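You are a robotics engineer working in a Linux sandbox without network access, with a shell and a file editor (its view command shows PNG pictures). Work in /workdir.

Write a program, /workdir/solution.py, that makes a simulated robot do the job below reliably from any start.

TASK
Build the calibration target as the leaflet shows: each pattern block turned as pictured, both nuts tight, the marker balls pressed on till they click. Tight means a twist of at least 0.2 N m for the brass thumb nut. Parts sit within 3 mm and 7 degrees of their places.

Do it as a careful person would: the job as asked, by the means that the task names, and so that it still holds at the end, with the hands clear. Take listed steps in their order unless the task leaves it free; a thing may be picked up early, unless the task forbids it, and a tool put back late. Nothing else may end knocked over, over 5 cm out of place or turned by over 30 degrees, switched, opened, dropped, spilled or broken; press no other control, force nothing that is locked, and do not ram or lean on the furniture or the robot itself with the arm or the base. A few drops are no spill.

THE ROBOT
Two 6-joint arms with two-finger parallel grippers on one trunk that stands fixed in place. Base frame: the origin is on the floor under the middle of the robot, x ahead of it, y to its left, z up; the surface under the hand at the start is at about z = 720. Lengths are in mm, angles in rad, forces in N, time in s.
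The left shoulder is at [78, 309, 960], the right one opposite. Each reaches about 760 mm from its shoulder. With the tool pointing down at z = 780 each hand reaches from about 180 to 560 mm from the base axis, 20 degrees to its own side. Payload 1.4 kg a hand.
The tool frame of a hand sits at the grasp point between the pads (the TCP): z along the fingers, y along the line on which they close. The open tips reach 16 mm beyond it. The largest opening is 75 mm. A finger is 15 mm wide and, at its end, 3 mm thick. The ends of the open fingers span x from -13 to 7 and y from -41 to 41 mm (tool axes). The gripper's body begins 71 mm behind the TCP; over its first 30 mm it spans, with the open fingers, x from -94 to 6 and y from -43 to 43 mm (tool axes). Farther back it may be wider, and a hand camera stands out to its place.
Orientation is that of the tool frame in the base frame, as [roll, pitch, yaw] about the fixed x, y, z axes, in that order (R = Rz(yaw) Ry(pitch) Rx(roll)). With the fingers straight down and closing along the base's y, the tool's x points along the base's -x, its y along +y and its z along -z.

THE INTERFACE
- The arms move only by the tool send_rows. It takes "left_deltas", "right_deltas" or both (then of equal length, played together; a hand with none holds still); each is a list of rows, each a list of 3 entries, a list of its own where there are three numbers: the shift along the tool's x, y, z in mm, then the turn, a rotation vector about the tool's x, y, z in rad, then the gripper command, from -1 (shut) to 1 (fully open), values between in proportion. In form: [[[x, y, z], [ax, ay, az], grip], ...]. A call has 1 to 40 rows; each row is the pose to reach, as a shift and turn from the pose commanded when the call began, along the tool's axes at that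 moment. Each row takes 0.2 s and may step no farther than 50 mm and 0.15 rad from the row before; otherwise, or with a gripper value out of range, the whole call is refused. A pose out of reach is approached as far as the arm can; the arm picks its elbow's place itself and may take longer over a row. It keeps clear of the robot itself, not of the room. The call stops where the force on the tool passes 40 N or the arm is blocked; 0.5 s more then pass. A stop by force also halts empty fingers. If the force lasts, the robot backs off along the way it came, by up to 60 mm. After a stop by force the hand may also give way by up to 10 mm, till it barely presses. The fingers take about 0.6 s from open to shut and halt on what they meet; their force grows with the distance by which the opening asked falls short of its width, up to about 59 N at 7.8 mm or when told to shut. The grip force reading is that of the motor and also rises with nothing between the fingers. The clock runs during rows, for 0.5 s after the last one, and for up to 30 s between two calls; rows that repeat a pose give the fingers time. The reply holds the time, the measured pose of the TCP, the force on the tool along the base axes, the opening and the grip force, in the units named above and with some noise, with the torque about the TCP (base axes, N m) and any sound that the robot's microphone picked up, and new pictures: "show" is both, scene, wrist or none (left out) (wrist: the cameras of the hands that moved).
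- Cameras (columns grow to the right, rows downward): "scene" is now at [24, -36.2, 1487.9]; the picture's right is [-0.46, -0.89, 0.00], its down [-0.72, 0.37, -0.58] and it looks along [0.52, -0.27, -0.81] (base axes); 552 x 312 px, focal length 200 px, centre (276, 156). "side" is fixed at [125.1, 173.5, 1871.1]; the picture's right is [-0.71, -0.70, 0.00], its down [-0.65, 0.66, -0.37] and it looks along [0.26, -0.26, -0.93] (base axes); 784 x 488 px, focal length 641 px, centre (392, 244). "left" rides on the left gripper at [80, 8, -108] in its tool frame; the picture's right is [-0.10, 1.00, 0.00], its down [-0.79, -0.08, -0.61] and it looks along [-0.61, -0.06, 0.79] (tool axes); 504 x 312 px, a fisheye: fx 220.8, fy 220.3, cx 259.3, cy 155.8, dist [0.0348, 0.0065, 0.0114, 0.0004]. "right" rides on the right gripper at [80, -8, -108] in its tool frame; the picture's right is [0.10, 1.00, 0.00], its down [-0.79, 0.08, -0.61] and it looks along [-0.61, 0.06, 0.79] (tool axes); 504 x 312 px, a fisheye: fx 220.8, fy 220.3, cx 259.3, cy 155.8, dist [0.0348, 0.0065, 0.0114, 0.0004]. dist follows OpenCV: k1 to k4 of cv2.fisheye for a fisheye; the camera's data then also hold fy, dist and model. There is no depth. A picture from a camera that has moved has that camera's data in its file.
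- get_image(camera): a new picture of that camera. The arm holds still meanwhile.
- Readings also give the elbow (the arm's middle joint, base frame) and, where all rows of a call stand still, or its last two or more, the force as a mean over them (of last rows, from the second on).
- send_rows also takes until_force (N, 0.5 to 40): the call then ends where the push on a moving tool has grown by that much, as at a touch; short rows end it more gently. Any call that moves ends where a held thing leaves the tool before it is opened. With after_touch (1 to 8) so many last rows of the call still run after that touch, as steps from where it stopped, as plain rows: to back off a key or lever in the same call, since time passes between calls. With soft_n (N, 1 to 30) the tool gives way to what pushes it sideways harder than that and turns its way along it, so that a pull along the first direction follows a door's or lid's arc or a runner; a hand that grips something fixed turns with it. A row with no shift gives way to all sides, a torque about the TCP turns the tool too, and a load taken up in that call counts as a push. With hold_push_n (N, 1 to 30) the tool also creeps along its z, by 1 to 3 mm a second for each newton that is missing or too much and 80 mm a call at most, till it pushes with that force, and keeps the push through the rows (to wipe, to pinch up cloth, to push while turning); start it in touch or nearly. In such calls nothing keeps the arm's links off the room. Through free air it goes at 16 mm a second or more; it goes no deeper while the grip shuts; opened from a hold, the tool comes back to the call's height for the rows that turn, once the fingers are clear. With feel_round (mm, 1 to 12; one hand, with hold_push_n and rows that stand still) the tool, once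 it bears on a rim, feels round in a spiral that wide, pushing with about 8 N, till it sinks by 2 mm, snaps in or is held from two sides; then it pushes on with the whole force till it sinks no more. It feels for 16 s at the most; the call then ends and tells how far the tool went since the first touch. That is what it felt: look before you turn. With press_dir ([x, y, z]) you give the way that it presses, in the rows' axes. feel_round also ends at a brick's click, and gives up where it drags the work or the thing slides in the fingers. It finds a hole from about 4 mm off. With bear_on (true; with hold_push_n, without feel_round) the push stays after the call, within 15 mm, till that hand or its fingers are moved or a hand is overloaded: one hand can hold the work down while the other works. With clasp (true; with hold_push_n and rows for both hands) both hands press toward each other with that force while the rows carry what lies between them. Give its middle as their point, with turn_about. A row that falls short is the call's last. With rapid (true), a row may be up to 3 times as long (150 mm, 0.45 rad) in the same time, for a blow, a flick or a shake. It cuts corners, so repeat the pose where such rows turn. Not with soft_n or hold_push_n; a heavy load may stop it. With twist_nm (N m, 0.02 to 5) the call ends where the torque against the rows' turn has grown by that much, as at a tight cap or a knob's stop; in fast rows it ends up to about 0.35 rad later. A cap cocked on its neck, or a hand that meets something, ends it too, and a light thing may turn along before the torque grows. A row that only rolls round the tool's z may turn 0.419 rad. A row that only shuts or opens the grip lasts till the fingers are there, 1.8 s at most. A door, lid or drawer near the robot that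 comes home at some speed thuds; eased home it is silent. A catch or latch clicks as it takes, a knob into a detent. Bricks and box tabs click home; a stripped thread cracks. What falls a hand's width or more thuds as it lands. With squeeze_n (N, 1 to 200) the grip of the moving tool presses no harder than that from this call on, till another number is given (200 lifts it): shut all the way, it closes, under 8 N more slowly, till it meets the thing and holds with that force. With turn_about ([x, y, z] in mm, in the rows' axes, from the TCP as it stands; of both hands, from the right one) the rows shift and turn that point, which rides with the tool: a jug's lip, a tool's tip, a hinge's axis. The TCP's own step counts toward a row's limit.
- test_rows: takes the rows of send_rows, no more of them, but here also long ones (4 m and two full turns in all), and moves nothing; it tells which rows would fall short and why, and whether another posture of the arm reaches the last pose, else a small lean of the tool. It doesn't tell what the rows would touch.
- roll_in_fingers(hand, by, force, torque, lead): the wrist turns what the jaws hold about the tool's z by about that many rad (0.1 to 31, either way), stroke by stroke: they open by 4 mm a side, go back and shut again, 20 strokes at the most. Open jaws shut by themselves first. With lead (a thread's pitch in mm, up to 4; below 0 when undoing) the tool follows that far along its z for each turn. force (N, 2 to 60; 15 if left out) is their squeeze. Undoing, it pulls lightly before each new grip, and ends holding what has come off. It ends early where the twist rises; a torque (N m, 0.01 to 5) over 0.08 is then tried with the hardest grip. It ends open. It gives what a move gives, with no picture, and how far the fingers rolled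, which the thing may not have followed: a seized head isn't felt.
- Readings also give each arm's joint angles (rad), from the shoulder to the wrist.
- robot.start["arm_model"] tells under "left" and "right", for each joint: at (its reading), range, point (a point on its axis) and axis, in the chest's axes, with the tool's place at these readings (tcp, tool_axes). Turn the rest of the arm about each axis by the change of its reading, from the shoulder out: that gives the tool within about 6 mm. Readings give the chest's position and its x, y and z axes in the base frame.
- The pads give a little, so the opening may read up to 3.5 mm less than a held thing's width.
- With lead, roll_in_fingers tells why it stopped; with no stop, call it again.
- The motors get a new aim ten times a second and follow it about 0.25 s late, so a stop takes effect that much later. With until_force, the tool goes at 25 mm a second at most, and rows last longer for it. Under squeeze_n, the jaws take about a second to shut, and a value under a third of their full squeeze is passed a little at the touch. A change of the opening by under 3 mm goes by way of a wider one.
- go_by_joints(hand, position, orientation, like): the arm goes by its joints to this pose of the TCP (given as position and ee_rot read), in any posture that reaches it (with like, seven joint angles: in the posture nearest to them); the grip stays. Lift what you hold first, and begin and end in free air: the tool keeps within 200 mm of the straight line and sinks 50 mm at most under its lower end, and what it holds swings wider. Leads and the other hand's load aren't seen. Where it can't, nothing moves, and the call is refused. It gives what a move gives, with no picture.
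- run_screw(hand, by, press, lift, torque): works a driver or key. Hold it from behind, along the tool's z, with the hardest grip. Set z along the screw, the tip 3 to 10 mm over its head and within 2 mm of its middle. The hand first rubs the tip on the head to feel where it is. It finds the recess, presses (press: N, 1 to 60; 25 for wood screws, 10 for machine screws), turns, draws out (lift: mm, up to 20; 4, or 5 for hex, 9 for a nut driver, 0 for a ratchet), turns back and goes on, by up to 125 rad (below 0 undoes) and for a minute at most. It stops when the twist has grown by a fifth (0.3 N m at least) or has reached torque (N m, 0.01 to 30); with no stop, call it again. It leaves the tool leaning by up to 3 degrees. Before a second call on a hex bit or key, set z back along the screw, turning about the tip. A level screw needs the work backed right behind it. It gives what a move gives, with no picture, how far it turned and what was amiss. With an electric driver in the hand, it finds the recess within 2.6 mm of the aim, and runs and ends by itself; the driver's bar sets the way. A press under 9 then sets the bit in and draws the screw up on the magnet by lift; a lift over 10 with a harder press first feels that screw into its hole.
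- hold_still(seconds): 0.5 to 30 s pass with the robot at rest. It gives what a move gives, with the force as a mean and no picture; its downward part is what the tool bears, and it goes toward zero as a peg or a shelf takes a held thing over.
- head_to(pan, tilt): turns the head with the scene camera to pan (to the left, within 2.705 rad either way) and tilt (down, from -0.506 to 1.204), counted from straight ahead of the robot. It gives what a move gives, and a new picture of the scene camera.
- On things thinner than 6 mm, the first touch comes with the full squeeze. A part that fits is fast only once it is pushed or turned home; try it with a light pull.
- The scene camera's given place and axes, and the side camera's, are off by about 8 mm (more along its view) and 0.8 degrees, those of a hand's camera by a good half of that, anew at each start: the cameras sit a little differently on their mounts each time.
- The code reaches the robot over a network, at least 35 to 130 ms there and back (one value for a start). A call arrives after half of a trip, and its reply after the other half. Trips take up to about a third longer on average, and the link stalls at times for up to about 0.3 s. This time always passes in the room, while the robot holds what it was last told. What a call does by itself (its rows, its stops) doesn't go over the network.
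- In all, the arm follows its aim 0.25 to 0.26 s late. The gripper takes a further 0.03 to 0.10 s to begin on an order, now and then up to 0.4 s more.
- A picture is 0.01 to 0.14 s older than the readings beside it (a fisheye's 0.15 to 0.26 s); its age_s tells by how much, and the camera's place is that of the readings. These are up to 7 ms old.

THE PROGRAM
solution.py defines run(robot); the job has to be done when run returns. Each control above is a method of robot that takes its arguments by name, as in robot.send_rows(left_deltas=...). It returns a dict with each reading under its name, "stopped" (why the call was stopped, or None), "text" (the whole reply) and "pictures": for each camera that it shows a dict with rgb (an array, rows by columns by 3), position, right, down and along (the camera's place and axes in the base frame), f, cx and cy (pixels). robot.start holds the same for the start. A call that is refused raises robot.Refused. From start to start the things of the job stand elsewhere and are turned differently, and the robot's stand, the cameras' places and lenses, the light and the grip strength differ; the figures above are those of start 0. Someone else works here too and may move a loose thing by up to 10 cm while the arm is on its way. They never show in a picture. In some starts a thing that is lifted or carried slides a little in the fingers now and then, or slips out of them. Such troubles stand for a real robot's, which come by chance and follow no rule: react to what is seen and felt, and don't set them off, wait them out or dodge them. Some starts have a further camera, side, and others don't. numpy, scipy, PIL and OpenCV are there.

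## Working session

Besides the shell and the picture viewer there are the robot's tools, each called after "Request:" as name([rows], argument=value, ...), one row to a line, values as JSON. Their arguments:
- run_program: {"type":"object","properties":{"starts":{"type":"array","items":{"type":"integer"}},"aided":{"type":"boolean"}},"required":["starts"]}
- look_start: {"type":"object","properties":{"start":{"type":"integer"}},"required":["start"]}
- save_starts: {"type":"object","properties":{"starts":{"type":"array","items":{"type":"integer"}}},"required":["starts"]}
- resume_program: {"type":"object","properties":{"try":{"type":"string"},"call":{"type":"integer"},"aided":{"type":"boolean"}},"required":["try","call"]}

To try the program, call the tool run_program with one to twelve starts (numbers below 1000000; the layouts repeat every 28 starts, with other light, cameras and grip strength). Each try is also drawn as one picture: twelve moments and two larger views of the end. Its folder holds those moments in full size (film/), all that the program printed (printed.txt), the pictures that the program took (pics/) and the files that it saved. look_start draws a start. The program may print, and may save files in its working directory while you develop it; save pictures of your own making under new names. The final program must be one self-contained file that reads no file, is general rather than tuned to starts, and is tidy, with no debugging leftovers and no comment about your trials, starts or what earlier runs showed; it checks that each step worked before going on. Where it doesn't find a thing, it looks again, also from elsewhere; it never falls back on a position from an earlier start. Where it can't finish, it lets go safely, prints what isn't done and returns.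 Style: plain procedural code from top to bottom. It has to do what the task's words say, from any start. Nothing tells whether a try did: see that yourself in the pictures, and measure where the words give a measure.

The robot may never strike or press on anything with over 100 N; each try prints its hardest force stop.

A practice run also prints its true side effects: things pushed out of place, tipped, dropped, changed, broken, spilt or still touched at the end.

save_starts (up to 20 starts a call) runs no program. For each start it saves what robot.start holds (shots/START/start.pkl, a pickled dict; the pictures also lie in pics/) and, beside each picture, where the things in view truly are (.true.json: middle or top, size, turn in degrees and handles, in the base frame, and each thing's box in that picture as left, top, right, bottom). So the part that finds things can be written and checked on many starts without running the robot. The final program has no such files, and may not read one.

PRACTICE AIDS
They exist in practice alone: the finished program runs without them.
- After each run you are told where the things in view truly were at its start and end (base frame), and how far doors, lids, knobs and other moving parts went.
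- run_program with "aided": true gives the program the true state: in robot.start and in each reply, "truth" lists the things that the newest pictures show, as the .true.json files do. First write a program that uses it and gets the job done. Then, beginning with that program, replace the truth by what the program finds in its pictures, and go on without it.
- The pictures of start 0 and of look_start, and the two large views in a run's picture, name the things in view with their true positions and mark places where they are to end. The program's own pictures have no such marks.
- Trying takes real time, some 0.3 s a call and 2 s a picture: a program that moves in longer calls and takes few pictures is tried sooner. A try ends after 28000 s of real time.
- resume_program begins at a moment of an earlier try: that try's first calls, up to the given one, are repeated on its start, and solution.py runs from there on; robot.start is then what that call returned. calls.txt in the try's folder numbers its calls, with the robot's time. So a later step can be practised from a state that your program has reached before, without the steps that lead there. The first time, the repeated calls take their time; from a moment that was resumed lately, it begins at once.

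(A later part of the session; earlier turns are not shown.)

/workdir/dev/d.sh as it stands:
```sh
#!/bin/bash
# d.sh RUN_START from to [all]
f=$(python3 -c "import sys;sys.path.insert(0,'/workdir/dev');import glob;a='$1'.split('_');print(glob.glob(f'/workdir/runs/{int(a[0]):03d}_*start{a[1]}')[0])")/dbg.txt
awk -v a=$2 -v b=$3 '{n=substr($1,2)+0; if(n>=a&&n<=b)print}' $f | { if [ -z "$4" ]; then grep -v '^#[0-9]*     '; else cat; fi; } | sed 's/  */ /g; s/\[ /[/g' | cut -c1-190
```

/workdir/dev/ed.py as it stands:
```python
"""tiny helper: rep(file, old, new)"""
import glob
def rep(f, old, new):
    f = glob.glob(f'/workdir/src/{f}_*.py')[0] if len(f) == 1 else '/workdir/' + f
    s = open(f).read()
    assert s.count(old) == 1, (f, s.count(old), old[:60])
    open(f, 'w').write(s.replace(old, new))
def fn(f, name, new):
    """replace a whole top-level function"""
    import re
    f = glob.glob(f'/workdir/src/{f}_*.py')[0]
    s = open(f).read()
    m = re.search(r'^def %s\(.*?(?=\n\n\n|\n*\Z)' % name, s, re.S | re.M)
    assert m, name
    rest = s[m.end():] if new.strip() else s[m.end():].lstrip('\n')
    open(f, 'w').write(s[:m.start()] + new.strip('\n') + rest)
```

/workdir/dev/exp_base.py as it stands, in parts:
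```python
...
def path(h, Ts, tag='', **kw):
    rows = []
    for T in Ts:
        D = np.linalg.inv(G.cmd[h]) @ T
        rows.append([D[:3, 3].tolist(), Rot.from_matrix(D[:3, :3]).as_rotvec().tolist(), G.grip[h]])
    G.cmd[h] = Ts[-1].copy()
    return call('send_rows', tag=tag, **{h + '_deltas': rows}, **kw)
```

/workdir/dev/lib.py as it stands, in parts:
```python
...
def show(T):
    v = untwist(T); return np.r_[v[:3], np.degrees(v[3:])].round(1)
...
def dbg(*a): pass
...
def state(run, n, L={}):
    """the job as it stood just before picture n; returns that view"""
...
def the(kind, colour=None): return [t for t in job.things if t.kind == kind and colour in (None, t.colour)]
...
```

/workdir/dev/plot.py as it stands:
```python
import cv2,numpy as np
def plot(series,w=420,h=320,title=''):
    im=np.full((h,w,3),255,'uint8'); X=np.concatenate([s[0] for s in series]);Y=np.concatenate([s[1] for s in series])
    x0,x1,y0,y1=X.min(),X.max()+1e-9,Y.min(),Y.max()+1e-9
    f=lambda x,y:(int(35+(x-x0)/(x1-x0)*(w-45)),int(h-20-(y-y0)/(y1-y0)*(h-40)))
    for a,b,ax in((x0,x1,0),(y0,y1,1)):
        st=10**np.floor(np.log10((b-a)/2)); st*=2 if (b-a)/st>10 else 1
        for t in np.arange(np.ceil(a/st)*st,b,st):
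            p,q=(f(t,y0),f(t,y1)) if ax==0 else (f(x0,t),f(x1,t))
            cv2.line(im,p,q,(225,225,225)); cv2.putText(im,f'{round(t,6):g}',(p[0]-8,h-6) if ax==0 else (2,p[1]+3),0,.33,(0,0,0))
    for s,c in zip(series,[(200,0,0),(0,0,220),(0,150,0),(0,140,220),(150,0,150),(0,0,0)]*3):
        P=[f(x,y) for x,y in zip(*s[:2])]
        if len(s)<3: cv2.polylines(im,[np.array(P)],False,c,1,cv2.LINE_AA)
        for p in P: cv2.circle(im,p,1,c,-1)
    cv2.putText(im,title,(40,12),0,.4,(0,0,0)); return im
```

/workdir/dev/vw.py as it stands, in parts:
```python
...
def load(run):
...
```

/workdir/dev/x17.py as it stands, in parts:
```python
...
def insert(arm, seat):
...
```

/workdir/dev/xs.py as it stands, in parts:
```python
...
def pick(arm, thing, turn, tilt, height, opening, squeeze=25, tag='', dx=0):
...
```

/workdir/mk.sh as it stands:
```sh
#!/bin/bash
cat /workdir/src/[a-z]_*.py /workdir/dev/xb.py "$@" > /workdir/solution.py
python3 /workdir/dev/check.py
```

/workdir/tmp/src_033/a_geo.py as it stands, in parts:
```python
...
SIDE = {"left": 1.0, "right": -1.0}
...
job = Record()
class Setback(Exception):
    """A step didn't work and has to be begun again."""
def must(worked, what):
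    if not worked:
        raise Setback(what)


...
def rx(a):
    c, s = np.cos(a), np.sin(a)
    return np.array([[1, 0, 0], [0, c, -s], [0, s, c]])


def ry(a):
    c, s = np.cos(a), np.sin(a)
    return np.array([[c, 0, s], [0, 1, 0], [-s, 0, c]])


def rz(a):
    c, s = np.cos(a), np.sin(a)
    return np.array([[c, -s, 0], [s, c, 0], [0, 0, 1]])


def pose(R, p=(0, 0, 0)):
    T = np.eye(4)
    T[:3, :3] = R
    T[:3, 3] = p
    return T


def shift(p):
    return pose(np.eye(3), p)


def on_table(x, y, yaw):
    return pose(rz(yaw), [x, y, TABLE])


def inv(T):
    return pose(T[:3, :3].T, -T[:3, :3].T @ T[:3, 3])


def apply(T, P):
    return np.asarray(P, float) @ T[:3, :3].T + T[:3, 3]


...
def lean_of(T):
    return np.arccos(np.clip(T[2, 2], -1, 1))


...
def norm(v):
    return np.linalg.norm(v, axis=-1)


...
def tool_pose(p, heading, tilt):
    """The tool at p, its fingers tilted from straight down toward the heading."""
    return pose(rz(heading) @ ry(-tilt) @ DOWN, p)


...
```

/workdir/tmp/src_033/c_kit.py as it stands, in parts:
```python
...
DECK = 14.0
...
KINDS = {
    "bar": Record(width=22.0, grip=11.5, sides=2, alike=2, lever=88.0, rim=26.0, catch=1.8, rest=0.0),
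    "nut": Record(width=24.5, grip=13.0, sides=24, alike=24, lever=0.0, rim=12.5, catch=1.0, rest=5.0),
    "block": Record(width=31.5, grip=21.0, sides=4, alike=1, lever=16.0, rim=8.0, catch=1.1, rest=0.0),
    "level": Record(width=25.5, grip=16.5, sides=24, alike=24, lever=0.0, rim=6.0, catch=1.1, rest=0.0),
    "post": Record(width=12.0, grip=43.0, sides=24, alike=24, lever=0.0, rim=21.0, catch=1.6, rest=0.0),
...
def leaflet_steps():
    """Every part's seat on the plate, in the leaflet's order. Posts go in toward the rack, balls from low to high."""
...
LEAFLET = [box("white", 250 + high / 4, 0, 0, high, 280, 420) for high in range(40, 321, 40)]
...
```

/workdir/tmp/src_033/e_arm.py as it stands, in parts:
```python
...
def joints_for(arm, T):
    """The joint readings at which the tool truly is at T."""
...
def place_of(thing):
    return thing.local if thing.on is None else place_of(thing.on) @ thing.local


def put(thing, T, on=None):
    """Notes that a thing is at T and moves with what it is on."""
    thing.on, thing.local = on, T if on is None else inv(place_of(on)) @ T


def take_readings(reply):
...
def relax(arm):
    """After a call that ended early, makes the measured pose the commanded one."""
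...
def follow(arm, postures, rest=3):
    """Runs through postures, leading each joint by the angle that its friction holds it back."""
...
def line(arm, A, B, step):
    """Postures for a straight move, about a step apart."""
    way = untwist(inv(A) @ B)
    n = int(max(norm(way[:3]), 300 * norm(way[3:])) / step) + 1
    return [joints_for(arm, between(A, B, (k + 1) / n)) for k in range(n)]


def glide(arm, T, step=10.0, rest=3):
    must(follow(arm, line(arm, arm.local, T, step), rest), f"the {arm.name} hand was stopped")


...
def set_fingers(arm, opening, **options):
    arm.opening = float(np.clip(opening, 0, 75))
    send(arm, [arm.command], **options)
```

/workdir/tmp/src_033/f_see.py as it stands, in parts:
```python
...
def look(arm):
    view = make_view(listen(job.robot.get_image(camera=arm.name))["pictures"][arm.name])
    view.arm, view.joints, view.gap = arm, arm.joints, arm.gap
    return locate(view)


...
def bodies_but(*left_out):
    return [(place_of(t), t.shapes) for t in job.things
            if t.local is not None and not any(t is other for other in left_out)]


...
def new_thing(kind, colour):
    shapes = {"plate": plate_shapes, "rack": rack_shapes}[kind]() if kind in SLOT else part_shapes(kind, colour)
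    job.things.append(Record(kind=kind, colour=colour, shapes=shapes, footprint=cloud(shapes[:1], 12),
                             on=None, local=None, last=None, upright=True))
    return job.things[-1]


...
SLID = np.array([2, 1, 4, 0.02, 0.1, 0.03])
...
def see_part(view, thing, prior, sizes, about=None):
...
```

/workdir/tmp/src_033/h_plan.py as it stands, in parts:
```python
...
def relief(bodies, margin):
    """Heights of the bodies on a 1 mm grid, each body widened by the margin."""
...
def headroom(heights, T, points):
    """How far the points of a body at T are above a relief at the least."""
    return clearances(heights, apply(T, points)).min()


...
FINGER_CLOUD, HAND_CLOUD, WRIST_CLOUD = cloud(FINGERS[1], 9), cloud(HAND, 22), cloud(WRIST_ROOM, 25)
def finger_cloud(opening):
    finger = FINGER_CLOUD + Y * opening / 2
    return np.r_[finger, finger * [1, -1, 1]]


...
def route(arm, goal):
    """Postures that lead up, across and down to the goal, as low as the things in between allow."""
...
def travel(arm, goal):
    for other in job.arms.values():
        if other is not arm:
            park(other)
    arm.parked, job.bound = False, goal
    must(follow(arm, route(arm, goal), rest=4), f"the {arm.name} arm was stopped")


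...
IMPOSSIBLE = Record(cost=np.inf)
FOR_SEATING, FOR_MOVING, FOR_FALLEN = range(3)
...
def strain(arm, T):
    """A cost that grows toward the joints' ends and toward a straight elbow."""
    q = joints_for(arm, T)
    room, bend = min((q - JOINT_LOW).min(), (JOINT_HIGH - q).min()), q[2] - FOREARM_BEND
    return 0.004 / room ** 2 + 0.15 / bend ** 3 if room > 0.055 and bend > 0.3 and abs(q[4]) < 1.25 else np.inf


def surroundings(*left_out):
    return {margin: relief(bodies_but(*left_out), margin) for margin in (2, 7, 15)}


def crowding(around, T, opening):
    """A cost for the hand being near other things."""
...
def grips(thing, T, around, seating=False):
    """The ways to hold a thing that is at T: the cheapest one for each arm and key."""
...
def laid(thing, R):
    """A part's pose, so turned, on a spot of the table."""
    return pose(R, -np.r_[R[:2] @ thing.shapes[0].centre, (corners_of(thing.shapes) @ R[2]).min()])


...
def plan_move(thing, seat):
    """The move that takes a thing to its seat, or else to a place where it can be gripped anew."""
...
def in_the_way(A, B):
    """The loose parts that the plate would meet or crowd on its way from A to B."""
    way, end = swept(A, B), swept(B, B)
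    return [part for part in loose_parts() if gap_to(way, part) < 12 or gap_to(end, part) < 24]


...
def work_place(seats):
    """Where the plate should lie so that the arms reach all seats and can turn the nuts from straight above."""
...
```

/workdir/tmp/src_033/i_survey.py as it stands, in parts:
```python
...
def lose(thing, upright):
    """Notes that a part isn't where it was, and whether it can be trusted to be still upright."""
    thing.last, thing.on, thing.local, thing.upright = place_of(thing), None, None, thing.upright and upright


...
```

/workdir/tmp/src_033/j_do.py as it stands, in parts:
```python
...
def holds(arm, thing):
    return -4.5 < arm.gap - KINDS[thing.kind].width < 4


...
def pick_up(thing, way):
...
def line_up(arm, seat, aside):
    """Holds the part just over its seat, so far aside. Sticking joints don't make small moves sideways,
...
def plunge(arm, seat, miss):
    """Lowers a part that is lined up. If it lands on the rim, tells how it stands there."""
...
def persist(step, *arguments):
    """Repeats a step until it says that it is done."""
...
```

View /workdir/tmp/v.png

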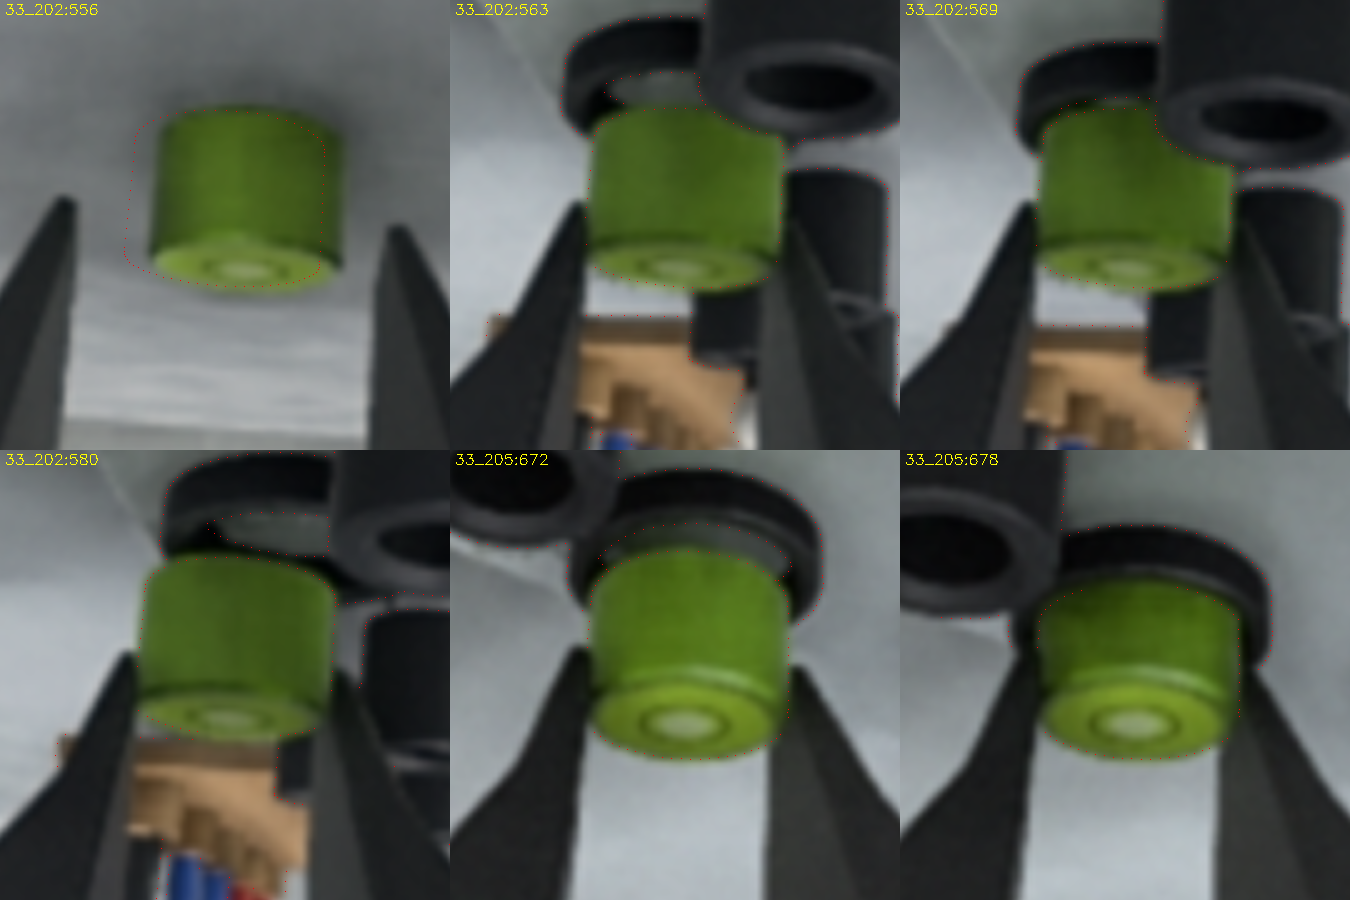

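```bash
cd /workdir && cat > tmp/e3.py <<'EOF'
import sys; sys.path.insert(0,'dev')
from ed import rep, fn
rep('c','''lever=0.0, rim=6.0, catch=1.1, rest=0.0),''','''lever=0.0, rim=7.5, catch=1.0, rest=0.7),''')
rep('h','''        usable = np.flatnonzero(''','''        if seating and KINDS[thing.kind].catch < 1.5:
            costs += 12 * np.maximum(tilt - 0.45, 0) ** 2
        usable = np.flatnonzero(''')
rep('j','''        landing = plunge(arm, seat, line_up(arm, seat, -errors[odds.argmax()]))
        if landing is None:
            return True
        odds *= 1 - 0.8 * np.exp(-(norm(errors - landing.way) / KINDS[seat.kind].catch) ** 2)
''','''        aim = line_up(arm, seat, -errors[odds.argmax()])
        landing = plunge(arm, seat, aim)
        if landing is None:
            return True
        for tried in (aim, landing):
            odds *= 1 - 0.65 * np.exp(-(norm(errors - tried.way) / KINDS[seat.kind].catch) ** 2)
''')
rep('h','''for cant in (-0.25, 0.25)]
''','''for cant in (-0.25, 0.25)]
        points += [(pose(rx(k * np.pi / 2), [x, 0, 7]) @ shift(Z * (6.5 if k % 2 else 4)), 10, 0.3, FOR_FALLEN)
                   for k, x in product((1, 2, 3), (-75, -52, 52, 75))]
''')
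rep('h','''def plan_rake(thing):''','''DRAWN_BACK = shift(-Z * 80)


def plan_handover(thing):
    """How one hand can pick up the overturned bar and hold it out so that the other takes it from its top side."""
    around, best, hand = surroundings(thing), IMPOSSIBLE, np.r_[finger_cloud(48), HAND_CLOUD]
    places = [pose(R, [400, 0, 920]) for R in Rotation.random(800, np.random.default_rng(0)).as_matrix()]
    ways = sorted(grips(thing, place_of(thing), around).values(), key=lambda way: way.cost)
    for way, heading in product(ways[:24], (-np.pi / 2, np.pi / 2)):
        taker = next(arm for arm in job.arms.values() if arm is not way.arm)
        grip = tool_pose(Z * KINDS[thing.kind].grip, heading, 0.2) @ shift(-Z * 10)
        apart = norm(apply(way.grip, hand)[:, None] - apply(grip, hand)).min()
        for T in places if apart > 18 else []:
            tools = [(way.arm, T @ way.grip), (taker, T @ grip)]
            cost = way.cost + 10 / apart + sum(1 + SIDE[arm.name] * tool[1, 2] for arm, tool in tools)
            if cost < best.cost and all(SIDE[arm.name] * tool[1, 2] < -0.5 and tool[2, 2] < 0.2 for arm, tool in tools):
                cost += sum(strain(arm, P) + crowding(around, P, 48) for arm, tool in tools for P in (tool, tool @ DRAWN_BACK))
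                if cost < best.cost:
                    best = Record(cost=cost, pick=way, arm=taker, grip=grip, place=T)
    return best


def plan_rake(thing):''')
rep('j','''    return -4.5 < arm.gap - KINDS[thing.kind].width < 4''','''    width = KINDS[thing.kind].width
    return (width - 4.5 if thing.upright else 0.52 * width) < arm.gap < width + 4''')
rep('j','''def deliver(arm):''','''def turn_over(thing):
    """Passes the overturned bar from one hand to the other, which then holds it right side up."""
    plan = plan_handover(thing)
    if plan.cost == np.inf:
        lose(thing, False)
        raise Setback(f"no way to turn the {thing.kind} over")
    giver, taker, thing.goal = plan.pick.arm, plan.arm, None
    dbg('HANDOVER', giver.name, plan.cost, show(plan.place), joints_for(giver, plan.place @ plan.pick.grip), joints_for(taker, plan.place @ plan.grip))
    pick_up(thing, plan.pick)
    travel(giver, plan.place @ plan.pick.grip @ DRAWN_BACK)
    taker.opening, taker.parked = 48.0, False
    must(follow(taker, route(taker, plan.place @ plan.grip @ DRAWN_BACK)), f"the {taker.name} arm was stopped")
    glide(giver, plan.place @ plan.pick.grip)
    for back in (40, 16, 0):
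        fit = see_part(look(taker), thing, place_of(thing), HELD_OUT)
        follow(taker, line(taker, taker.local, fit.pose @ plan.grip @ shift(-Z * back), 4))
    set_fingers(taker, 0, squeeze_n=200)
    taken = holds(taker, thing)
    free = giver if taken else taker
    set_fingers(free, 48)
    if taken:
        giver.load, taker.load, thing.upright = None, thing, True
        put(thing, see_part(look(taker), thing, taker.local @ inv(plan.grip), SLID, taker.local).pose, taker)
        thing.gripped = thing.local
    glide(free, free.local @ DRAWN_BACK, 5)
    must(taken, f"the {thing.kind} wasn't taken over")


def deliver(arm):''')
rep('f','''FALLEN = ''','''HELD_OUT = np.array([5, 5, 5, 0.04, 0.04, 0.04])
FALLEN = ''')
rep('j','''        if any(thing is other for other in in_the_way(now, goal)):
''','''        if overturned(thing):
            turn_over(thing)
            return False
        if any(thing is other for other in in_the_way(now, goal)):
''')
rep('j','''        return True
    T, move = place_of(thing), plan_move(thing, seat)''','''        return True
    if overturned(thing):
        turn_over(thing)
        return False
    T, move = place_of(thing), plan_move(thing, seat)''')
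rep('j','''def turn_over(thing):''','''def overturned(thing):
    return thing.kind == "bar" and thing.local is not None and lean_of(place_of(thing)) > 0.7


def turn_over(thing):''')
EOF
python3 tmp/e3.py && ./mk.sh && sed -n 70,120p dev/lib.py; ls dev; cat dev/x17.py
```

```text
unused ['finger_shapes', 'os', 'sys']
attributes never set {'choice', 'uniform', 'keep', 'default_rng'}
    for t, (_, _, on, local, more) in zip(job.things, s['things']):
        t.on, t.local = job.arms[on] if on in SIDE else None if on is None else job.things[on], local; vars(t).update(more)
        if on in SIDE: t.on.load = t
    if job.things: job.plate, job.rack = job.things[:2]
    job.kit_span = s['span']
    first = [x['state']['things'][0][3] for x in L[run][1:n + 1] if x['state']['things']]
    if first: job.keep_off.append((first[0], LEAFLET))
    arm = job.arms[e['kw']['camera']]; v = make_view(e['r']['pictures'][arm.name]); v.arm, v.joints, v.gap = arm, arm.joints, arm.gap
    return locate(v)
def the(kind, colour=None): return [t for t in job.things if t.kind == kind and colour in (None, t.colour)]
def cmds(run, h):
    """per send_rows call of a hand: index, commanded postures, reading after, reply"""
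    L = load(run); C = reading(L[0]['r'], h); out = []
    for i, e in enumerate(L):
        rows = e['kw'].get(h + '_deltas')
        if rows:
            Q = [backward(h, C @ twist(r[0] + r[1])) for r in rows]; C = C @ twist(rows[-1][0] + rows[-1][1])
            out.append((i, np.array(Q), backward(h, reading(e['r'], h)), e['r']))
            if e['r']['stopped']: C = reading(e['r'], h)
        if e['name'] == 'go_by_joints' and e['kw']['hand'] == h: C = pose(Rotation.from_euler('xyz', e['kw']['orientation']).as_matrix(), e['kw']['position'])
    return out
def tau_of(r, h):
    q = backward(h, reading(r, h)); T = forward(h, q)
    J = slopes(lambda x: np.r_[forward(h, x)[:3, 3], T[:3, :3] @ untwist(inv(T) @ forward(h, x))[3:]], q)
    return J.T @ np.r_[r.get(h + '_mean force', r[h + '_wrist_force']), 1e3 * np.array(r[h + '_torque'])]
def I(x): return ' '.join('%d' % v for v in np.round(x))
def top(title='', k=.62):
    h = relief(bodies_but(), 1)[50:750, 200:1330]; im = cv2.applyColorMap(np.clip((h - TABLE) * 5, 0, 255).astype('uint8'), cv2.COLORMAP_VIRIDIS)[::-1, ::-1].copy()
    for t in job.things:
        if t.local is not None and t.kind in ('block', 'nut', 'level', 'bar'):
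            p = place_of(t); cv2.putText(im, t.colour[:2], (int(580 - p[1, 3]) - 12, int(850 - p[0, 3]) + 5), 0, .7, (0, 0, 255), 2)
    for s in (1, -1):
        for r in (500, 680): cv2.circle(im, (580 - 300 * s, 790), r, (200, 200, 200), 1)
    im = cv2.resize(im, None, fx=k, fy=k, interpolation=cv2.INTER_AREA); cv2.putText(im, str(title), (5, 20), 0, .7, (255, 255, 255), 2); return im
ba.py
baf.py
check.py
d.sh
drops.py
dry.py
dry2.py
e.sh
e1.py
ed.py
exp_base.py
fails.py
hv.py
ins.py
kin.py
kin0.py
lay.py
lib.py
m0.py
mo.py
ov.py
plot.py
replay.py
s.sh
st.py
t.py
t2.py
t3.py
t4.py
vis.py
vw.py
x1.py
x10.py
x11.py
x12.py
x13.py
x14.py
x15.py
x16.py
x17.py
x2.py
x3.py
x4.py
x5.py
x6.py
x7.py
x8.py
x9.py
xb.py
xb_old.py
xg.py
xs.py

# dev: let parts fall on their way, to practise the recovery
_insert = insert
def insert(arm, seat):
    thing = arm.load; rng = np.random.default_rng(int(job.reply['clock'] * 10))
    if not getattr(thing, 'dropped', False) and rng.random() < 0.6:
        thing.dropped = True
        T = shift([*rng.normal(0, rng.choice([2, 8, 25]), 2), 0]) @ over_rim(arm, seat, 30)
        if thing.kind != 'bar' and rng.random() < .4:
            U = shift(Z * 15) @ T @ pose(ry(rng.choice([-.8, .8])))
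            if strain(arm, U) < 3 and crowding(surroundings(thing), U, 40) < .1: T = U
        travel(arm, T); set_fingers(arm, arm.gap + 8); set_fingers(arm, arm.gap); set_fingers(arm, 0); dbg('!! DROP', thing.kind, thing.colour, show(place_of(thing)))
    thing.dropped = True
    return _insert(arm, seat)
```

```bash
cd /workdir && cat > dev/xr.py <<'EOF'

# dev: go on from a logged moment; RESUME = (folder, call)
def find_kit():
    f = open('/workdir/runs/%s/log.pkl' % RESUME[0], 'rb'); L = [pickle.load(f) for _ in range(RESUME[1] + 2)]
    s = L[-1]['state']; job.errors, job.doubt, job.kit_span, job.ncalls = s['errors'], s['doubt'], s['span'], RESUME[1]
    for h in SIDE: job.arms[h].mount = s['mounts'][h]
    take_readings(job.reply)
    for k, c, *_ in s['things']: new_thing(k, c)
    for t, (_, _, on, local, more) in zip(job.things, s['things']):
        t.on, t.local = job.arms[on] if on in SIDE else None if on is None else job.things[on], local; vars(t).update(more)
        if on in SIDE: t.on.load, t.goal = t, None
    job.plate, job.rack = job.things[:2]
    job.keep_off.append(([x['state']['things'][0][3] for x in L[1:] if x['state']['things']][0], LEAFLET))
    job.first_rack = [x['state']['things'][:2] for x in L[1:] if x['state']['things']][0]
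    for arm in job.arms.values():
        arm.opening = 0.0 if arm.load else arm.gap; relax(arm)
    job.bound = np.eye(4)
def build():
    find_kit(); job.seats = leaflet_steps(); goal = work_place(job.seats)
    for seat in job.seats:
        for t in job.things:
            if t.on is job.plate and t.kind == seat.kind and norm((t.local - seat.local)[:3, 3]) < 1:
                other = [s for s in job.seats if s.part is t][0]; other.part, seat.part, seat.filled = seat.part, t, True
    if not any(seat.filled for seat in job.seats) and norm((goal - place_of(job.plate))[:2, 3]) > 40: persist(place_plate, goal)
    for seat in [seat for seat in job.seats if not seat.filled][:RESUME[2]]:
        persist(seat_part, seat)
        if seat.kind == "nut": persist(tighten, seat)
        seat.done = True
EOF
cat > tmp/h1.py <<'EOF'
exec(open('dev/lib.py').read())
state('33_210',106); bar=the('bar')[0]; rng=np.random.default_rng(1); bar.upright=False
for k in range(14):
    roll=[np.pi,np.pi/2][k%2]
    while 1:
        T=on_table(rng.uniform(260,560),rng.uniform(-250,250),rng.uniform(0,7))@laid(bar,ry(roll))
        if k>9: T=place_of(job.plate)@shift([-8+rng.choice([-16,16]),0,DECK])@pose(rz(rng.choice([0,np.pi])))@laid(bar,ry(roll)); break
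        if headroom(relief(bodies_but(bar),3),T,bar.footprint)>-1: break
    put(bar,T); t0=time.time(); p=plan_handover(bar)
    print(k,round(roll,1),T[:2,3].round(),round(p.cost,2),round(time.time()-t0,1),end=' ')
    if p.cost<np.inf: print(p.pick.arm.name,round(p.pick.cost,2),p.pick.grip[:3,3].round(),joints_for(p.pick.arm,p.place@p.pick.grip),joints_for(p.arm,p.place@p.grip),p.place[:3,1])
    else: print()
EOF
export OMP_NUM_THREADS=1; python3 tmp/h1.py | sed 's/  */ /g'
```

```text
0 3.1 [268. 127.] 1.06 2.2 left 0.36 [ 0. 71. -6.] [-0.36 0.97 1.91 -1.3 -1. 1.84] [ 0.31 0.54 2.4 -1.06 0.87 -1.71] [ 0.92 -0.2 -0.33]
1 1.6 [363. 138.] 1.69 0.9 left 0.63 [-16. 74. 7.] [-0.46 0.32 1.85 0.04 -0.44 0.58] [ 0.47 0.2 2.1 0.04 0.46 -0.55] [0.91 0.1 0.39]
2 3.1 [272. 14.] 1.08 2.6 left 0.38 [ 0. 71. -6.] [-0.36 0.97 1.91 -1.3 -1. 1.84] [ 0.31 0.54 2.4 -1.06 0.87 -1.71] [ 0.92 -0.2 -0.33]
3 1.6 [272. 73.] 1.83 1.1 left 0.4 [-16. -71. 7.] [-0.91 0.11 2.43 -0.37 -0.26 -1.82] [0.47 0.57 1.37 0.92 0.64 0.08] [0.74 0.63 0.23]
4 3.1 [304. 160.] 1.07 1.9 left 0.37 [ 0. 71. -6.] [-0.36 0.97 1.91 -1.3 -1. 1.84] [ 0.31 0.54 2.4 -1.06 0.87 -1.71] [ 0.92 -0.2 -0.33]
5 1.6 [319. 74.] 1.51 0.9 left 0.46 [-16. 74. 7.] [-0.46 0.32 1.85 0.04 -0.44 0.58] [ 0.47 0.2 2.1 0.04 0.46 -0.55] [0.91 0.1 0.39]
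6 3.1 [267. 87.] inf 2.7 
7 1.6 [333. 127.] 1.66 0.8 left 0.35 [-16. -72. 7.] [-1. 0.12 2.45 -0.43 -0.05 -1.76] [0.47 0.57 1.37 0.92 0.64 0.08] [0.74 0.63 0.23]
8 3.1 [ 262. -119.] 1.54 4.0 left 0.46 [ 0. 48. -6.] [-0.37 0.91 2.02 -1.35 -1. 1.84] [ 0.31 0.54 2.4 -1.06 0.87 -1.71] [ 0.92 -0.2 -0.33]
9 1.6 [298. 63.] 1.49 1.1 left 0.44 [-16. -79. 7.] [-0.52 0.1 2.17 0.19 -0.6 0.77] [ 0.43 0.39 1.74 0.57 0.5 -0.93] [ 0.97 -0.17 -0.17]
10 3.1 [ 446. -131.] 1.61 2.1 left 1.0 [ -0. -60. -4.] [-0.32 0.4 2.09 0.04 -1.12 1.72] [ 0.46 0.2 2.47 -0.73 0.77 0.62] [ 0.27 -0.5 -0.82]
11 1.6 [ 453. -131.] 1.77 0.8 left 0.58 [-15. -57. 7.] [-0.7 0.02 2.26 0.02 -0.14 0.38] [ 0.45 0.2 2.47 -0.66 0.41 -1.18] [ 0.91 -0.37 0.17]
12 3.1 [ 414. -132.] inf 0.1 
13 1.6 [ 421. -132.] 1.66 1.1 right 0.43 [-16. 56. 7.] [ 0.44 0.17 2.12 0.21 0.65 -0.59] [-0.55 0.2 2.06 0.12 -0.29 0.98] [-0.95 -0.32 -0.02]
```

```bash
cd /workdir && python3 - <<'EOF'
import sys; sys.path.insert(0,'dev')
from ed import rep, fn
rep('h','''@ shift(Z * (6.5 if k % 2 else 4)), 10, 0.3, FOR_FALLEN)
                   for k, x in product((1, 2, 3), (-75, -52, 52, 75))]''','''@ shift(Z * (6.5 if k % 2 else 4)), 10 + shy, shy / 4, FOR_FALLEN)
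                   for k, x, shy in product((1, 2, 3), (-75, -52, 52, 75), (0, 5))]''')
EOF
cat > tmp/h2.py <<'EOF'
exec(open('dev/lib.py').read())
state('33_210',106); bar=the('bar')[0]; rng=np.random.default_rng(1); bar.upright=False
for k in range(7):
    roll=[np.pi,np.pi/2][k%2]
    while 1:
        T=on_table(rng.uniform(260,560),rng.uniform(-250,250),rng.uniform(0,7))@laid(bar,ry(roll))
        if headroom(relief(bodies_but(bar),3),T,bar.footprint)>-1: break
put(bar,T); print(T); around=surroundings(bar); hand=np.r_[finger_cloud(48), HAND_CLOUD]
for w in sorted(grips(bar,T,around).values(),key=lambda w:w.cost)[:12]:
    print(w.arm.name,round(w.cost,2),w.grip[:3,3].round(),w.grip[:3,0].round(1),[round(norm(apply(w.grip, hand)[:, None] - apply(tool_pose(Z*11.5,h,.2)@shift(-Z*10), hand)).min()) for h in (-np.pi/2,np.pi/2)])
EOF
export OMP_NUM_THREADS=1; python3 tmp/h2.py | sed 's/  */ /g'
```

```text
[[ -0.99 -0.15 0. 267.35]
 [ -0.15 0.99 0. 86.73]
 [ -0. 0. -1. 734.2 ]
 [ 0. 0. 0. 1. ]]
left 0.04 [ 0. 55. -7.] [0. 1. 0.3] [35, 33]
left 0.04 [ -0. -49. -7.] [0. 1. 0.3] [34, 40]
left 0.05 [ 0. 78. -7.] [0. 1. 0.3] [56, 53]
left 0.05 [ -0. -72. -7.] [0. 1. 0.3] [54, 62]
left 0.05 [ 0. 53. -7.] [0. 1. 0.1] [32, 32]
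left 0.05 [ 0. 76. -7.] [0. 1. 0.1] [52, 51]
right 0.05 [ -0. -78. -7.] [-0. -1. 0.3] [53, 56]
right 0.06 [ -0. -55. -7.] [-0. -1. 0.3] [33, 35]
left 0.06 [ -0. -51. -7.] [0. 1. 0.1] [33, 41]
left 0.06 [ -0. -74. -7.] [0. 1. 0.1] [53, 63]
left 0.07 [ -0. -48. -6.] [0. 0.9 0.4] [35, 38]
right 0.07 [ -0. -76. -7.] [-0. -1. 0.1] [51, 52]
```

```bash
cd /workdir && python3 - <<'EOF'
import sys; sys.path.insert(0,'dev')
from ed import rep, fn
rep('h','''[400, 0, 920]) for R in Rotation.random(800,''','''[380, 0, 920]) for R in Rotation.random(1500,''')
rep('h','''    for way, heading in product(ways[:24], (-np.pi / 2, np.pi / 2)):''','''    for way, heading, tilt in product(ways[:16], (-np.pi / 2, np.pi / 2), (0.2, 0.5)):''')
rep('h','''heading, 0.2) @ shift(-Z * 10)''','''heading, tilt) @ shift(-Z * 10)''')
rep('h','''10 + shy, shy / 4, FOR_FALLEN)''','''10 + shy, shy / 4 + 0.1, FOR_FALLEN)''')
EOF
export OMP_NUM_THREADS=1; python3 tmp/h1.py | sed 's/  */ /g'; echo "RESUME=('033_start210',106,1)" > tmp/r.py; ./mk.sh dev/xr.py tmp/r.py; sed -n 104,109p runs/033_start210/calls.txt | cut -c1-100
```

```text
0 3.1 [268. 127.] 1.02 7.4 left 0.21 [ 0. 75. -7.] [-0.8 0. 2.67 -1.07 -0.32 -0.62] [ 0.28 0.66 1.79 0.48 1.19 -1.3 ] [-0.45 -0.27 0.85]
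1 1.6 [363. 138.] 1.3 2.0 left 0.18 [-16. -72. 7.] [-1.06 0.09 2.5 -0.44 -0. -1.73] [ 0.47 0.26 1.95 0.28 0.64 -0.15] [0.74 0.63 0.23]
2 3.1 [272. 14.] inf 8.1 
3 1.6 [272. 73.] 1.48 2.4 left 0.2 [-16. -71. 7.] [-0.97 0.07 2.49 -0.38 -0.22 -1.78] [0.49 0.49 1.49 0.86 0.63 0.05] [0.74 0.63 0.23]
4 3.1 [304. 160.] 1.03 5.7 left 0.22 [ 0. 75. -7.] [-0.8 0. 2.67 -1.07 -0.32 -0.62] [ 0.28 0.66 1.79 0.48 1.19 -1.3 ] [-0.45 -0.27 0.85]
5 1.6 [319. 74.] 1.24 2.1 left 0.26 [-16. 74. 7.] [-0.48 0.26 1.94 0.01 -0.43 0.6 ] [ 0.58 0.05 2.47 -0.47 0.21 -0.7 ] [0.91 0.1 0.39]
6 3.1 [267. 87.] 0.7 5.7 left 0.16 [ -0. -74. -7.] [-0.32 0.9 2.04 -1.26 -1.04 1.79] [ 0.33 0.55 2.48 -1.17 0.85 -1.79] [-0.92 -0.1 0.38]
7 1.6 [333. 127.] 1.26 1.7 left 0.15 [-16. -72. 7.] [-1.06 0.09 2.5 -0.44 -0. -1.73] [ 0.47 0.26 1.95 0.28 0.64 -0.15] [0.74 0.63 0.23]
8 3.1 [ 262. -119.] inf 7.8 
9 1.6 [298. 63.] 1.22 1.4 left 0.24 [-16. -79. 7.] [-0.69 -0.08 2.44 -0.11 -0.29 0.72] [ 0.47 0.16 2.16 0.07 0.45 -0.9 ] [ 0.98 -0.14 0.12]
10 3.1 [ 446. -131.] 1.25 5.9 right 0.36 [ -0. -52. -7.] [ 0.38 0.29 2.43 -1.11 0.92 -0.27] [-0.35 0.68 1.68 0.88 -1.07 1.66] [-0.22 0.06 -0.97]
11 1.6 [ 453. -131.] 1.37 1.6 right 0.36 [-17. -52. 7.] [ 0.43 0.13 2.24 -0.21 0.4 -0.89] [-0.6 0.07 2.34 -0.34 -0.35 0.31] [-0.82 0.37 -0.43]
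12 3.1 [ 414. -132.] 2.94 4.7 right 2.18 [ -0. -69. -11.] [ 0.44 0.59 2.36 -1.06 0.9 1.02] [-0.38 0.5 2.44 -1. -0.89 1.91] [-0.73 -0.17 0.67]
13 1.6 [ 421. -132.] 1.31 1.6 right 0.3 [-17. -52. 7.] [ 0.43 0.13 2.24 -0.21 0.4 -0.89] [-0.6 0.07 2.34 -0.34 -0.35 0.31] [-0.82 0.37 -0.43]
unused ['finger_shapes', 'os', 'sys']
attributes never set {'choice', 'keep', 'default_rng', 'uniform'}
104 301.7 s get_image
105 307.3 s send_rows
106 307.5 s get_image
107 324.2 s send_rows
108 332.6 s send_rows
109 332.7 s get_image
```

```bash
cd /workdir && python3 - <<'EOF'
import sys; sys.path.insert(0,'dev')
from ed import rep, fn
fn('h','plan_handover','''
def plan_handover(thing):
    """How one hand can pick up the overturned bar and hold it out so that the other takes it from its top side."""
    around, best, hand = surroundings(thing), IMPOSSIBLE, np.r_[finger_cloud(48), HAND_CLOUD]
    ways = sorted(grips(thing, place_of(thing), around).values(), key=lambda way: way.cost)
    for way, heading, tilt in product(ways, (-np.pi / 2, np.pi / 2), (0.2, 0.5)):
        taker = next(arm for arm in job.arms.values() if arm is not way.arm)
        grip = tool_pose(Z * KINDS[thing.kind].grip, heading, tilt) @ shift(-Z * 10)
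        apart = norm(apply(way.grip, hand)[:, None] - apply(grip, hand)).min() if way.cost < best.cost else 0
        facing = Rotation.align_vectors([SIDE[taker.name] * Y], [(way.grip - grip)[:3, 2] + X])[0].as_matrix()
        for x, swing, roll in product((340, 420), (-0.3, 0, 0.3), np.arange(0, 6.2, 0.3)) if apart > 18 else []:
            T = pose(rz(swing) @ ry(roll) @ facing, [x, 0, 920])
            cost = way.cost + 10 / apart
            for (arm, held), back in product(((way.arm, way.grip), (taker, grip)), (DRAWN_BACK, np.eye(4))):
                if cost < best.cost:
                    cost += strain(arm, T @ held @ back) + crowding(around, T @ held @ back, 48)
            if cost < best.cost:
                best = Record(cost=cost, pick=way, arm=taker, grip=grip, place=T)
    return best
'''.replace('''        facing = Rotation.align_vectors([SIDE[taker.name] * Y], [(way.grip - grip)[:3, 2] + X])[0].as_matrix()
''','''        if apart < 18:
            continue
        facing = Rotation.align_vectors([SIDE[taker.name] * Y], [(way.grip - grip)[:3, 2]])[0].as_matrix()
''').replace(" if apart > 18 else []:",":"))
EOF
export OMP_NUM_THREADS=1; python3 tmp/h1.py | sed 's/  */ /g'; ./mk.sh dev/xr.py tmp/r.py
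```

```text
0 3.1 [268. 127.] 0.55 3.6 left 0.13 [ 0. 72. -7.] [-0.31 0.86 1.97 -1.16 -0.89 1.63] [ 0.29 0.67 2.31 -1.24 0.89 -1.72] [ 0.97 0.11 -0.23]
1 1.6 [363. 138.] 0.6 1.9 left 0.2 [-16. -74. 7.] [-1.19 -0.04 2.45 -0.11 0.09 -1.66] [ 0.48 0.36 1.77 0.66 0.75 -0.16] [0.84 0.51 0.17]
2 3.1 [272. 14.] 0.58 10.4 left 0.16 [ 0. 72. -7.] [-0.31 0.86 1.97 -1.16 -0.89 1.63] [ 0.29 0.67 2.31 -1.24 0.89 -1.72] [ 0.97 0.11 -0.23]
3 1.6 [272. 73.] 0.64 4.7 left 0.34 [-16. 74. 7.] [-0.61 -0.08 2.44 -0.32 -0. 0.96] [ 0.52 0.03 2.38 -0.21 0.56 -0.35] [0.77 0.5 0.4 ]
4 3.1 [304. 160.] 0.56 2.9 left 0.14 [ 0. 72. -7.] [-0.31 0.86 1.97 -1.16 -0.89 1.63] [ 0.29 0.67 2.31 -1.24 0.89 -1.72] [ 0.97 0.11 -0.23]
5 1.6 [319. 74.] 0.56 4.5 left 0.26 [-16. 74. 7.] [-0.61 -0.08 2.44 -0.32 -0. 0.96] [ 0.52 0.03 2.38 -0.21 0.56 -0.35] [0.77 0.5 0.4 ]
6 3.1 [267. 87.] 0.53 8.6 left 0.15 [ -0. -72. -7.] [-0.32 0.86 1.98 -1.07 -0.9 1.7 ] [ 0.29 0.63 2.31 -1.11 0.9 -1.8 ] [-0.92 -0.11 0.38]
7 1.6 [333. 127.] 0.57 1.6 left 0.17 [-16. -74. 7.] [-1.19 -0.04 2.45 -0.11 0.09 -1.66] [ 0.48 0.36 1.77 0.66 0.75 -0.16] [0.84 0.51 0.17]
8 3.1 [ 262. -119.] 0.59 7.8 right 0.14 [ -0. -72. -7.] [ 0.26 0.85 1.98 -0.91 0.94 -1.85] [-0.35 0.61 2.3 -1.07 -0.88 1.78] [-0.86 0.11 0.5 ]
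9 1.6 [298. 63.] 0.58 4.5 left 0.24 [-16. -79. 7.] [-0.47 0.14 2.22 0.02 -0.65 0.27] [ 0.54 0.15 2.23 -0.14 0.11 -1.11] [ 0.87 -0.44 0.22]
10 3.1 [ 446. -131.] 0.78 1.9 right 0.23 [ -0. -49. -7.] [ 0.28 0.78 2.08 -0.94 0.92 -1.86] [-0.35 0.61 2.3 -1.07 -0.88 1.78] [-0.86 0.11 0.5 ]
11 1.6 [ 453. -131.] 0.74 1.5 right 0.27 [-16. -51. 7.] [ 0.44 0.16 2.15 0.05 0.46 -0.97] [-0.63 0.02 2.29 -0.05 -0.34 0.59] [-0.96 0.25 -0.12]
12 3.1 [ 414. -132.] 2.05 1.1 right 1.51 [ -0. -52. -12.] [ 0.35 0.59 2.33 -1.08 0.98 1.2 ] [-0.33 0.72 2.2 -1.14 -1.04 1.83] [-0.84 0.25 0.49]
13 1.6 [ 421. -132.] 0.7 1.8 right 0.23 [-16. -51. 7.] [ 0.44 0.16 2.15 0.05 0.46 -0.97] [-0.63 0.02 2.29 -0.05 -0.34 0.59] [-0.96 0.25 -0.12]
unused ['finger_shapes', 'os', 'sys']
attributes never set {'default_rng', 'keep', 'uniform', 'choice'}
```

Request:
resume_program(try="033_start210", call=106)

```text
start 210: the program ran to its end; ended at 478 s after 70 calls; force stops 0; side effects: none; picture: runs/034_start210/film.png
truly, at the start (base frame, mm): green pattern block middle [315.0, -360.0, 732.0], turned 127.0 degrees; white pattern block middle [434.0, -318.0, 732.0], turned -172.0 degrees; orange pattern block middle [262.0, -480.0, 732.0], turned -21.0 degrees; purple pattern block middle [597.0, -330.0, 732.0], turned -143.0 degrees; yellow pattern block middle [486.0, -376.0, 732.0], turned 86.0 degrees; striped scale bar middle [324.0, -140.0, 727.0], turned -41.0 degrees; round bubble level middle [307.0, -266.0, 729.0], turned 135.0 degrees; blue marker post middle [571.0, 131.0, 773.0], turned -18.0 degrees; red marker post middle [605.0, 232.0, 761.0], turned -18.0 degrees; black marker post middle [538.0, 30.0, 786.0], turned -18.0 degrees; red marker post middle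 [588.0, 181.0, 761.0], turned -18.0 degrees; blue marker post middle [555.0, 81.0, 773.0], turned -18.0 degrees; brass thumb nut middle [254.0, -399.0, 728.0], turned -15.0 degrees; brass thumb nut middle [568.0, -397.0, 728.0], turned 174.0 degrees; marker ball middle [544.0, 252.0, 744.0], turned -18.0 degrees; marker ball middle [527.0, 201.0, 744.0], turned -18.0 degrees
truly, at the end (base frame, mm): green pattern block middle [315.0, -360.0, 732.0], turned 127.0 degrees; white pattern block middle [434.0, -318.0, 732.0], turned -172.0 degrees; orange pattern block middle [262.0, -480.0, 732.0], turned -21.0 degrees; purple pattern block middle [597.0, -330.0, 732.0], turned -143.0 degrees; yellow pattern block middle [486.0, -376.0, 732.0], turned 86.0 degrees; striped scale bar middle [422.0, -140.0, 741.0], turned 91.0 degrees; round bubble level middle [400.0, -381.0, 729.0], turned 75.0 degrees; blue marker post middle [571.0, 131.0, 773.0], turned -18.0 degrees; red marker post middle [605.0, 232.0, 761.0], turned -18.0 degrees; black marker post middle [538.0, 30.0, 786.0], turned -18.0 degrees; red marker post middle [588.0, 181.0, 761.0], turned -18.0 degrees; blue marker post middle [555.0, 81.0, 773.0], turned -18.0 degrees; brass thumb nut middle [254.0, -399.0, 728.0], turned -15.0 degrees; brass thumb nut middle [568.0, -397.0, 728.0], turned 174.0 degrees; marker ball middle [544.0, 252.0, 744.0], turned -18.0 degrees; marker ball middle [527.0, 201.0, 744.0], turned -18.0 degrees
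```

```bash
cd /workdir; dev/d.sh 34_210 0 150 a | grep -v "plate \|rack " | cut -c1-150 | head -60
```

```text
#107 RELAX True [0. 0.1 -0. -0. -0. -0. ]
#108 RELAX True [-0.2 0.1 0.1 -0. 0. 0. ]
#115 bar 0.52/125 [-0.9 -1. -0.1 -0. 0. -0.2]
#115 bar 0.32/79 [0.2 0. -0. -0. 0. 0.1]
#115 bar 0.36/82 [0.2 0.1 -0.1 -0. -0. 0.1]
#115 bar 0.19/127 [-0.8 -1.2 -0.1 -0. 0. -0.2]
#115 bar 0.24/122 [0.2 0.2 0. -0. 0. 0.1]
#115 bar 0.12/78 [0.2 0.1 -0.1 -0. -0. 0.1]
#115 bar 0.51/122 [-1.2 -0. -0.1 -0. 0. -0.2]
#115 bar 0.21/52 [0.4 -0.5 -0. -0. 0. 0.1]
#115 bar 0.36/82 [0.2 0.3 -0. -0. -0. 0.1]
#115 bar 0.11/72 [-1.9 1.9 -0. 0. 0. -0.5]
#115 bar 0.23/125 [0.3 0.4 0. -0. 0. 0.1]
#115 bar 0.14/90 [0.1 0.7 -0. 0. -0. 0.1]
#115 bar 0.48/114 [-1. -0.7 -0. -0. 0. -0.2]
#115 bar 0.32/77 [0.5 -1.1 -0. -0. 0. 0.2]
#115 bar 0.24/55 [0.2 -0.1 -0.1 -0. -0. 0.1]
#115 bar 0.19/127 [-0.6 -1.7 -0.1 -0. 0. -0.2]
#115 bar 0.24/116 [0.3 0. -0. -0. 0. 0.1]
#115 bar 0.08/53 [0.3 -0.7 -0.1 -0. -0. 0.1]
#115 bar 0.53/125 [-0.8 -1.3 -0.1 -0. 0. -0.2]
#115 bar 0.28/69 [0.1 -0.3 -0. -0. 0. 0. ]
#115 bar 0.36/82 [0.1 0.2 -0.1 -0. -0. 0.1]
#115 bar 0.19/127 [-0.7 -1.8 -0.1 -0. -0. -0.2]
#115 bar 0.28/141 [0.4 -0.6 0. -0. 0. 0.1]
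#115 bar 0.13/84 [0.1 0.2 -0.1 -0. -0. 0.1]
#115 bar 0.29/68 [-0.1 -0.4 -0. -0. 0. 0.6]
#115 bar 0.55/139 [0.4 -0.6 -0. -0. 0. 0.2]
#115 bar 0.22/50 [0.4 0.3 -0.1 -0. -0. 0.5]
#115 bar 0.12/79 [-1.1 -0.1 -0.1 -0. 0. -0.2]
#115 bar 0.26/141 [0.1 0.9 0. -0. 0. 0.1]
#115 bar 0.08/50 [0.6 0.7 -0. 0. -0. 0.7]
#115 bar 0.55/129 [-0.7 -1. -0.1 0. 0. -0.2]
#115 bar 0.32/76 [-0.3 0.1 -0.1 0. 0. 0.8]
#115 bar 0.31/71 [0.1 0. -0.1 -0. -0. 0.2]
#115 bar 0.19/136 [-0.5 -1.3 -0.1 0. 0. -0.1]
#115 bar 0.19/126 [0.2 0.8 -0. -0. -0. 0.3]
#115 bar 0.13/76 [-0. 0. -0.1 -0. -0. 0.2]
#115 bar 0.95/224 [0.2 -0.1 0.1 -0.1 -0. 0.2]
#115 bar 0.59/149 [-1.5 -1.4 -0.2 -0. -0. 0.9]
#115 bar 0.73/164 [-0. 0.1 -0.1 0. 0. 0.1]
#115 bar 0.35/245 [0.4 -0.3 0. -0. -0. 0.2]
#115 bar 0.22/169 [-1.4 -0.7 -0.4 -0. -0. 0.8]
#115 bar 0.25/166 [-0.1 0.1 -0.1 0. 0. 0.1]
#115 bar 0.22/51 [-1.8 -1.2 -0. -0. -0. 1. ]
#115 bar 0.54/135 [0.6 1.1 0. 0. -0. 0. ]
#115 bar 0.77/176 [0.1 0. -0.1 0. 0. 0.4]
#115 bar 0.12/79 [0.6 -1.4 0. -0. -0. 0.8]
#115 bar 0.20/138 [1.3 -0.6 0.1 -0. -0. 0. ]
#115 bar 0.28/184 [0.2 -0.3 -0.2 0. 0. 0.4]
#115 bar 0.26/175 [0.7 -0.3 0. 0. -0. -0.2]
#115 bar 0.39/262 [-0.8 0.4 -0.2 0. -0. -0.4]
#115 bar 0.34/203 [-0.1 -0.3 -0.1 0. 0. -0.1]
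#115 bar 0.25/154 [0.1 0.1 -0.2 0.1 0. -0.3]
#115 bar 0.31/221 [-1.3 1.2 -0.5 -0. -0. -0.5]
#115 bar 0.33/197 [0.1 -0.5 -0.2 0. 0. -0. ]
#115 bar 0.22/156 [1.1 -0.2 0. 0. -0. 0. ]
#115 bar 0.23/182 [-0.5 0.5 0.1 0. 0. 0.1]
#115 bar 0.28/186 [-0. -0.8 -0.2 0. 0. -0. ]
#115 bar 0.05/22 [0.7 0.2 0. 0. -0. 0.3]
```

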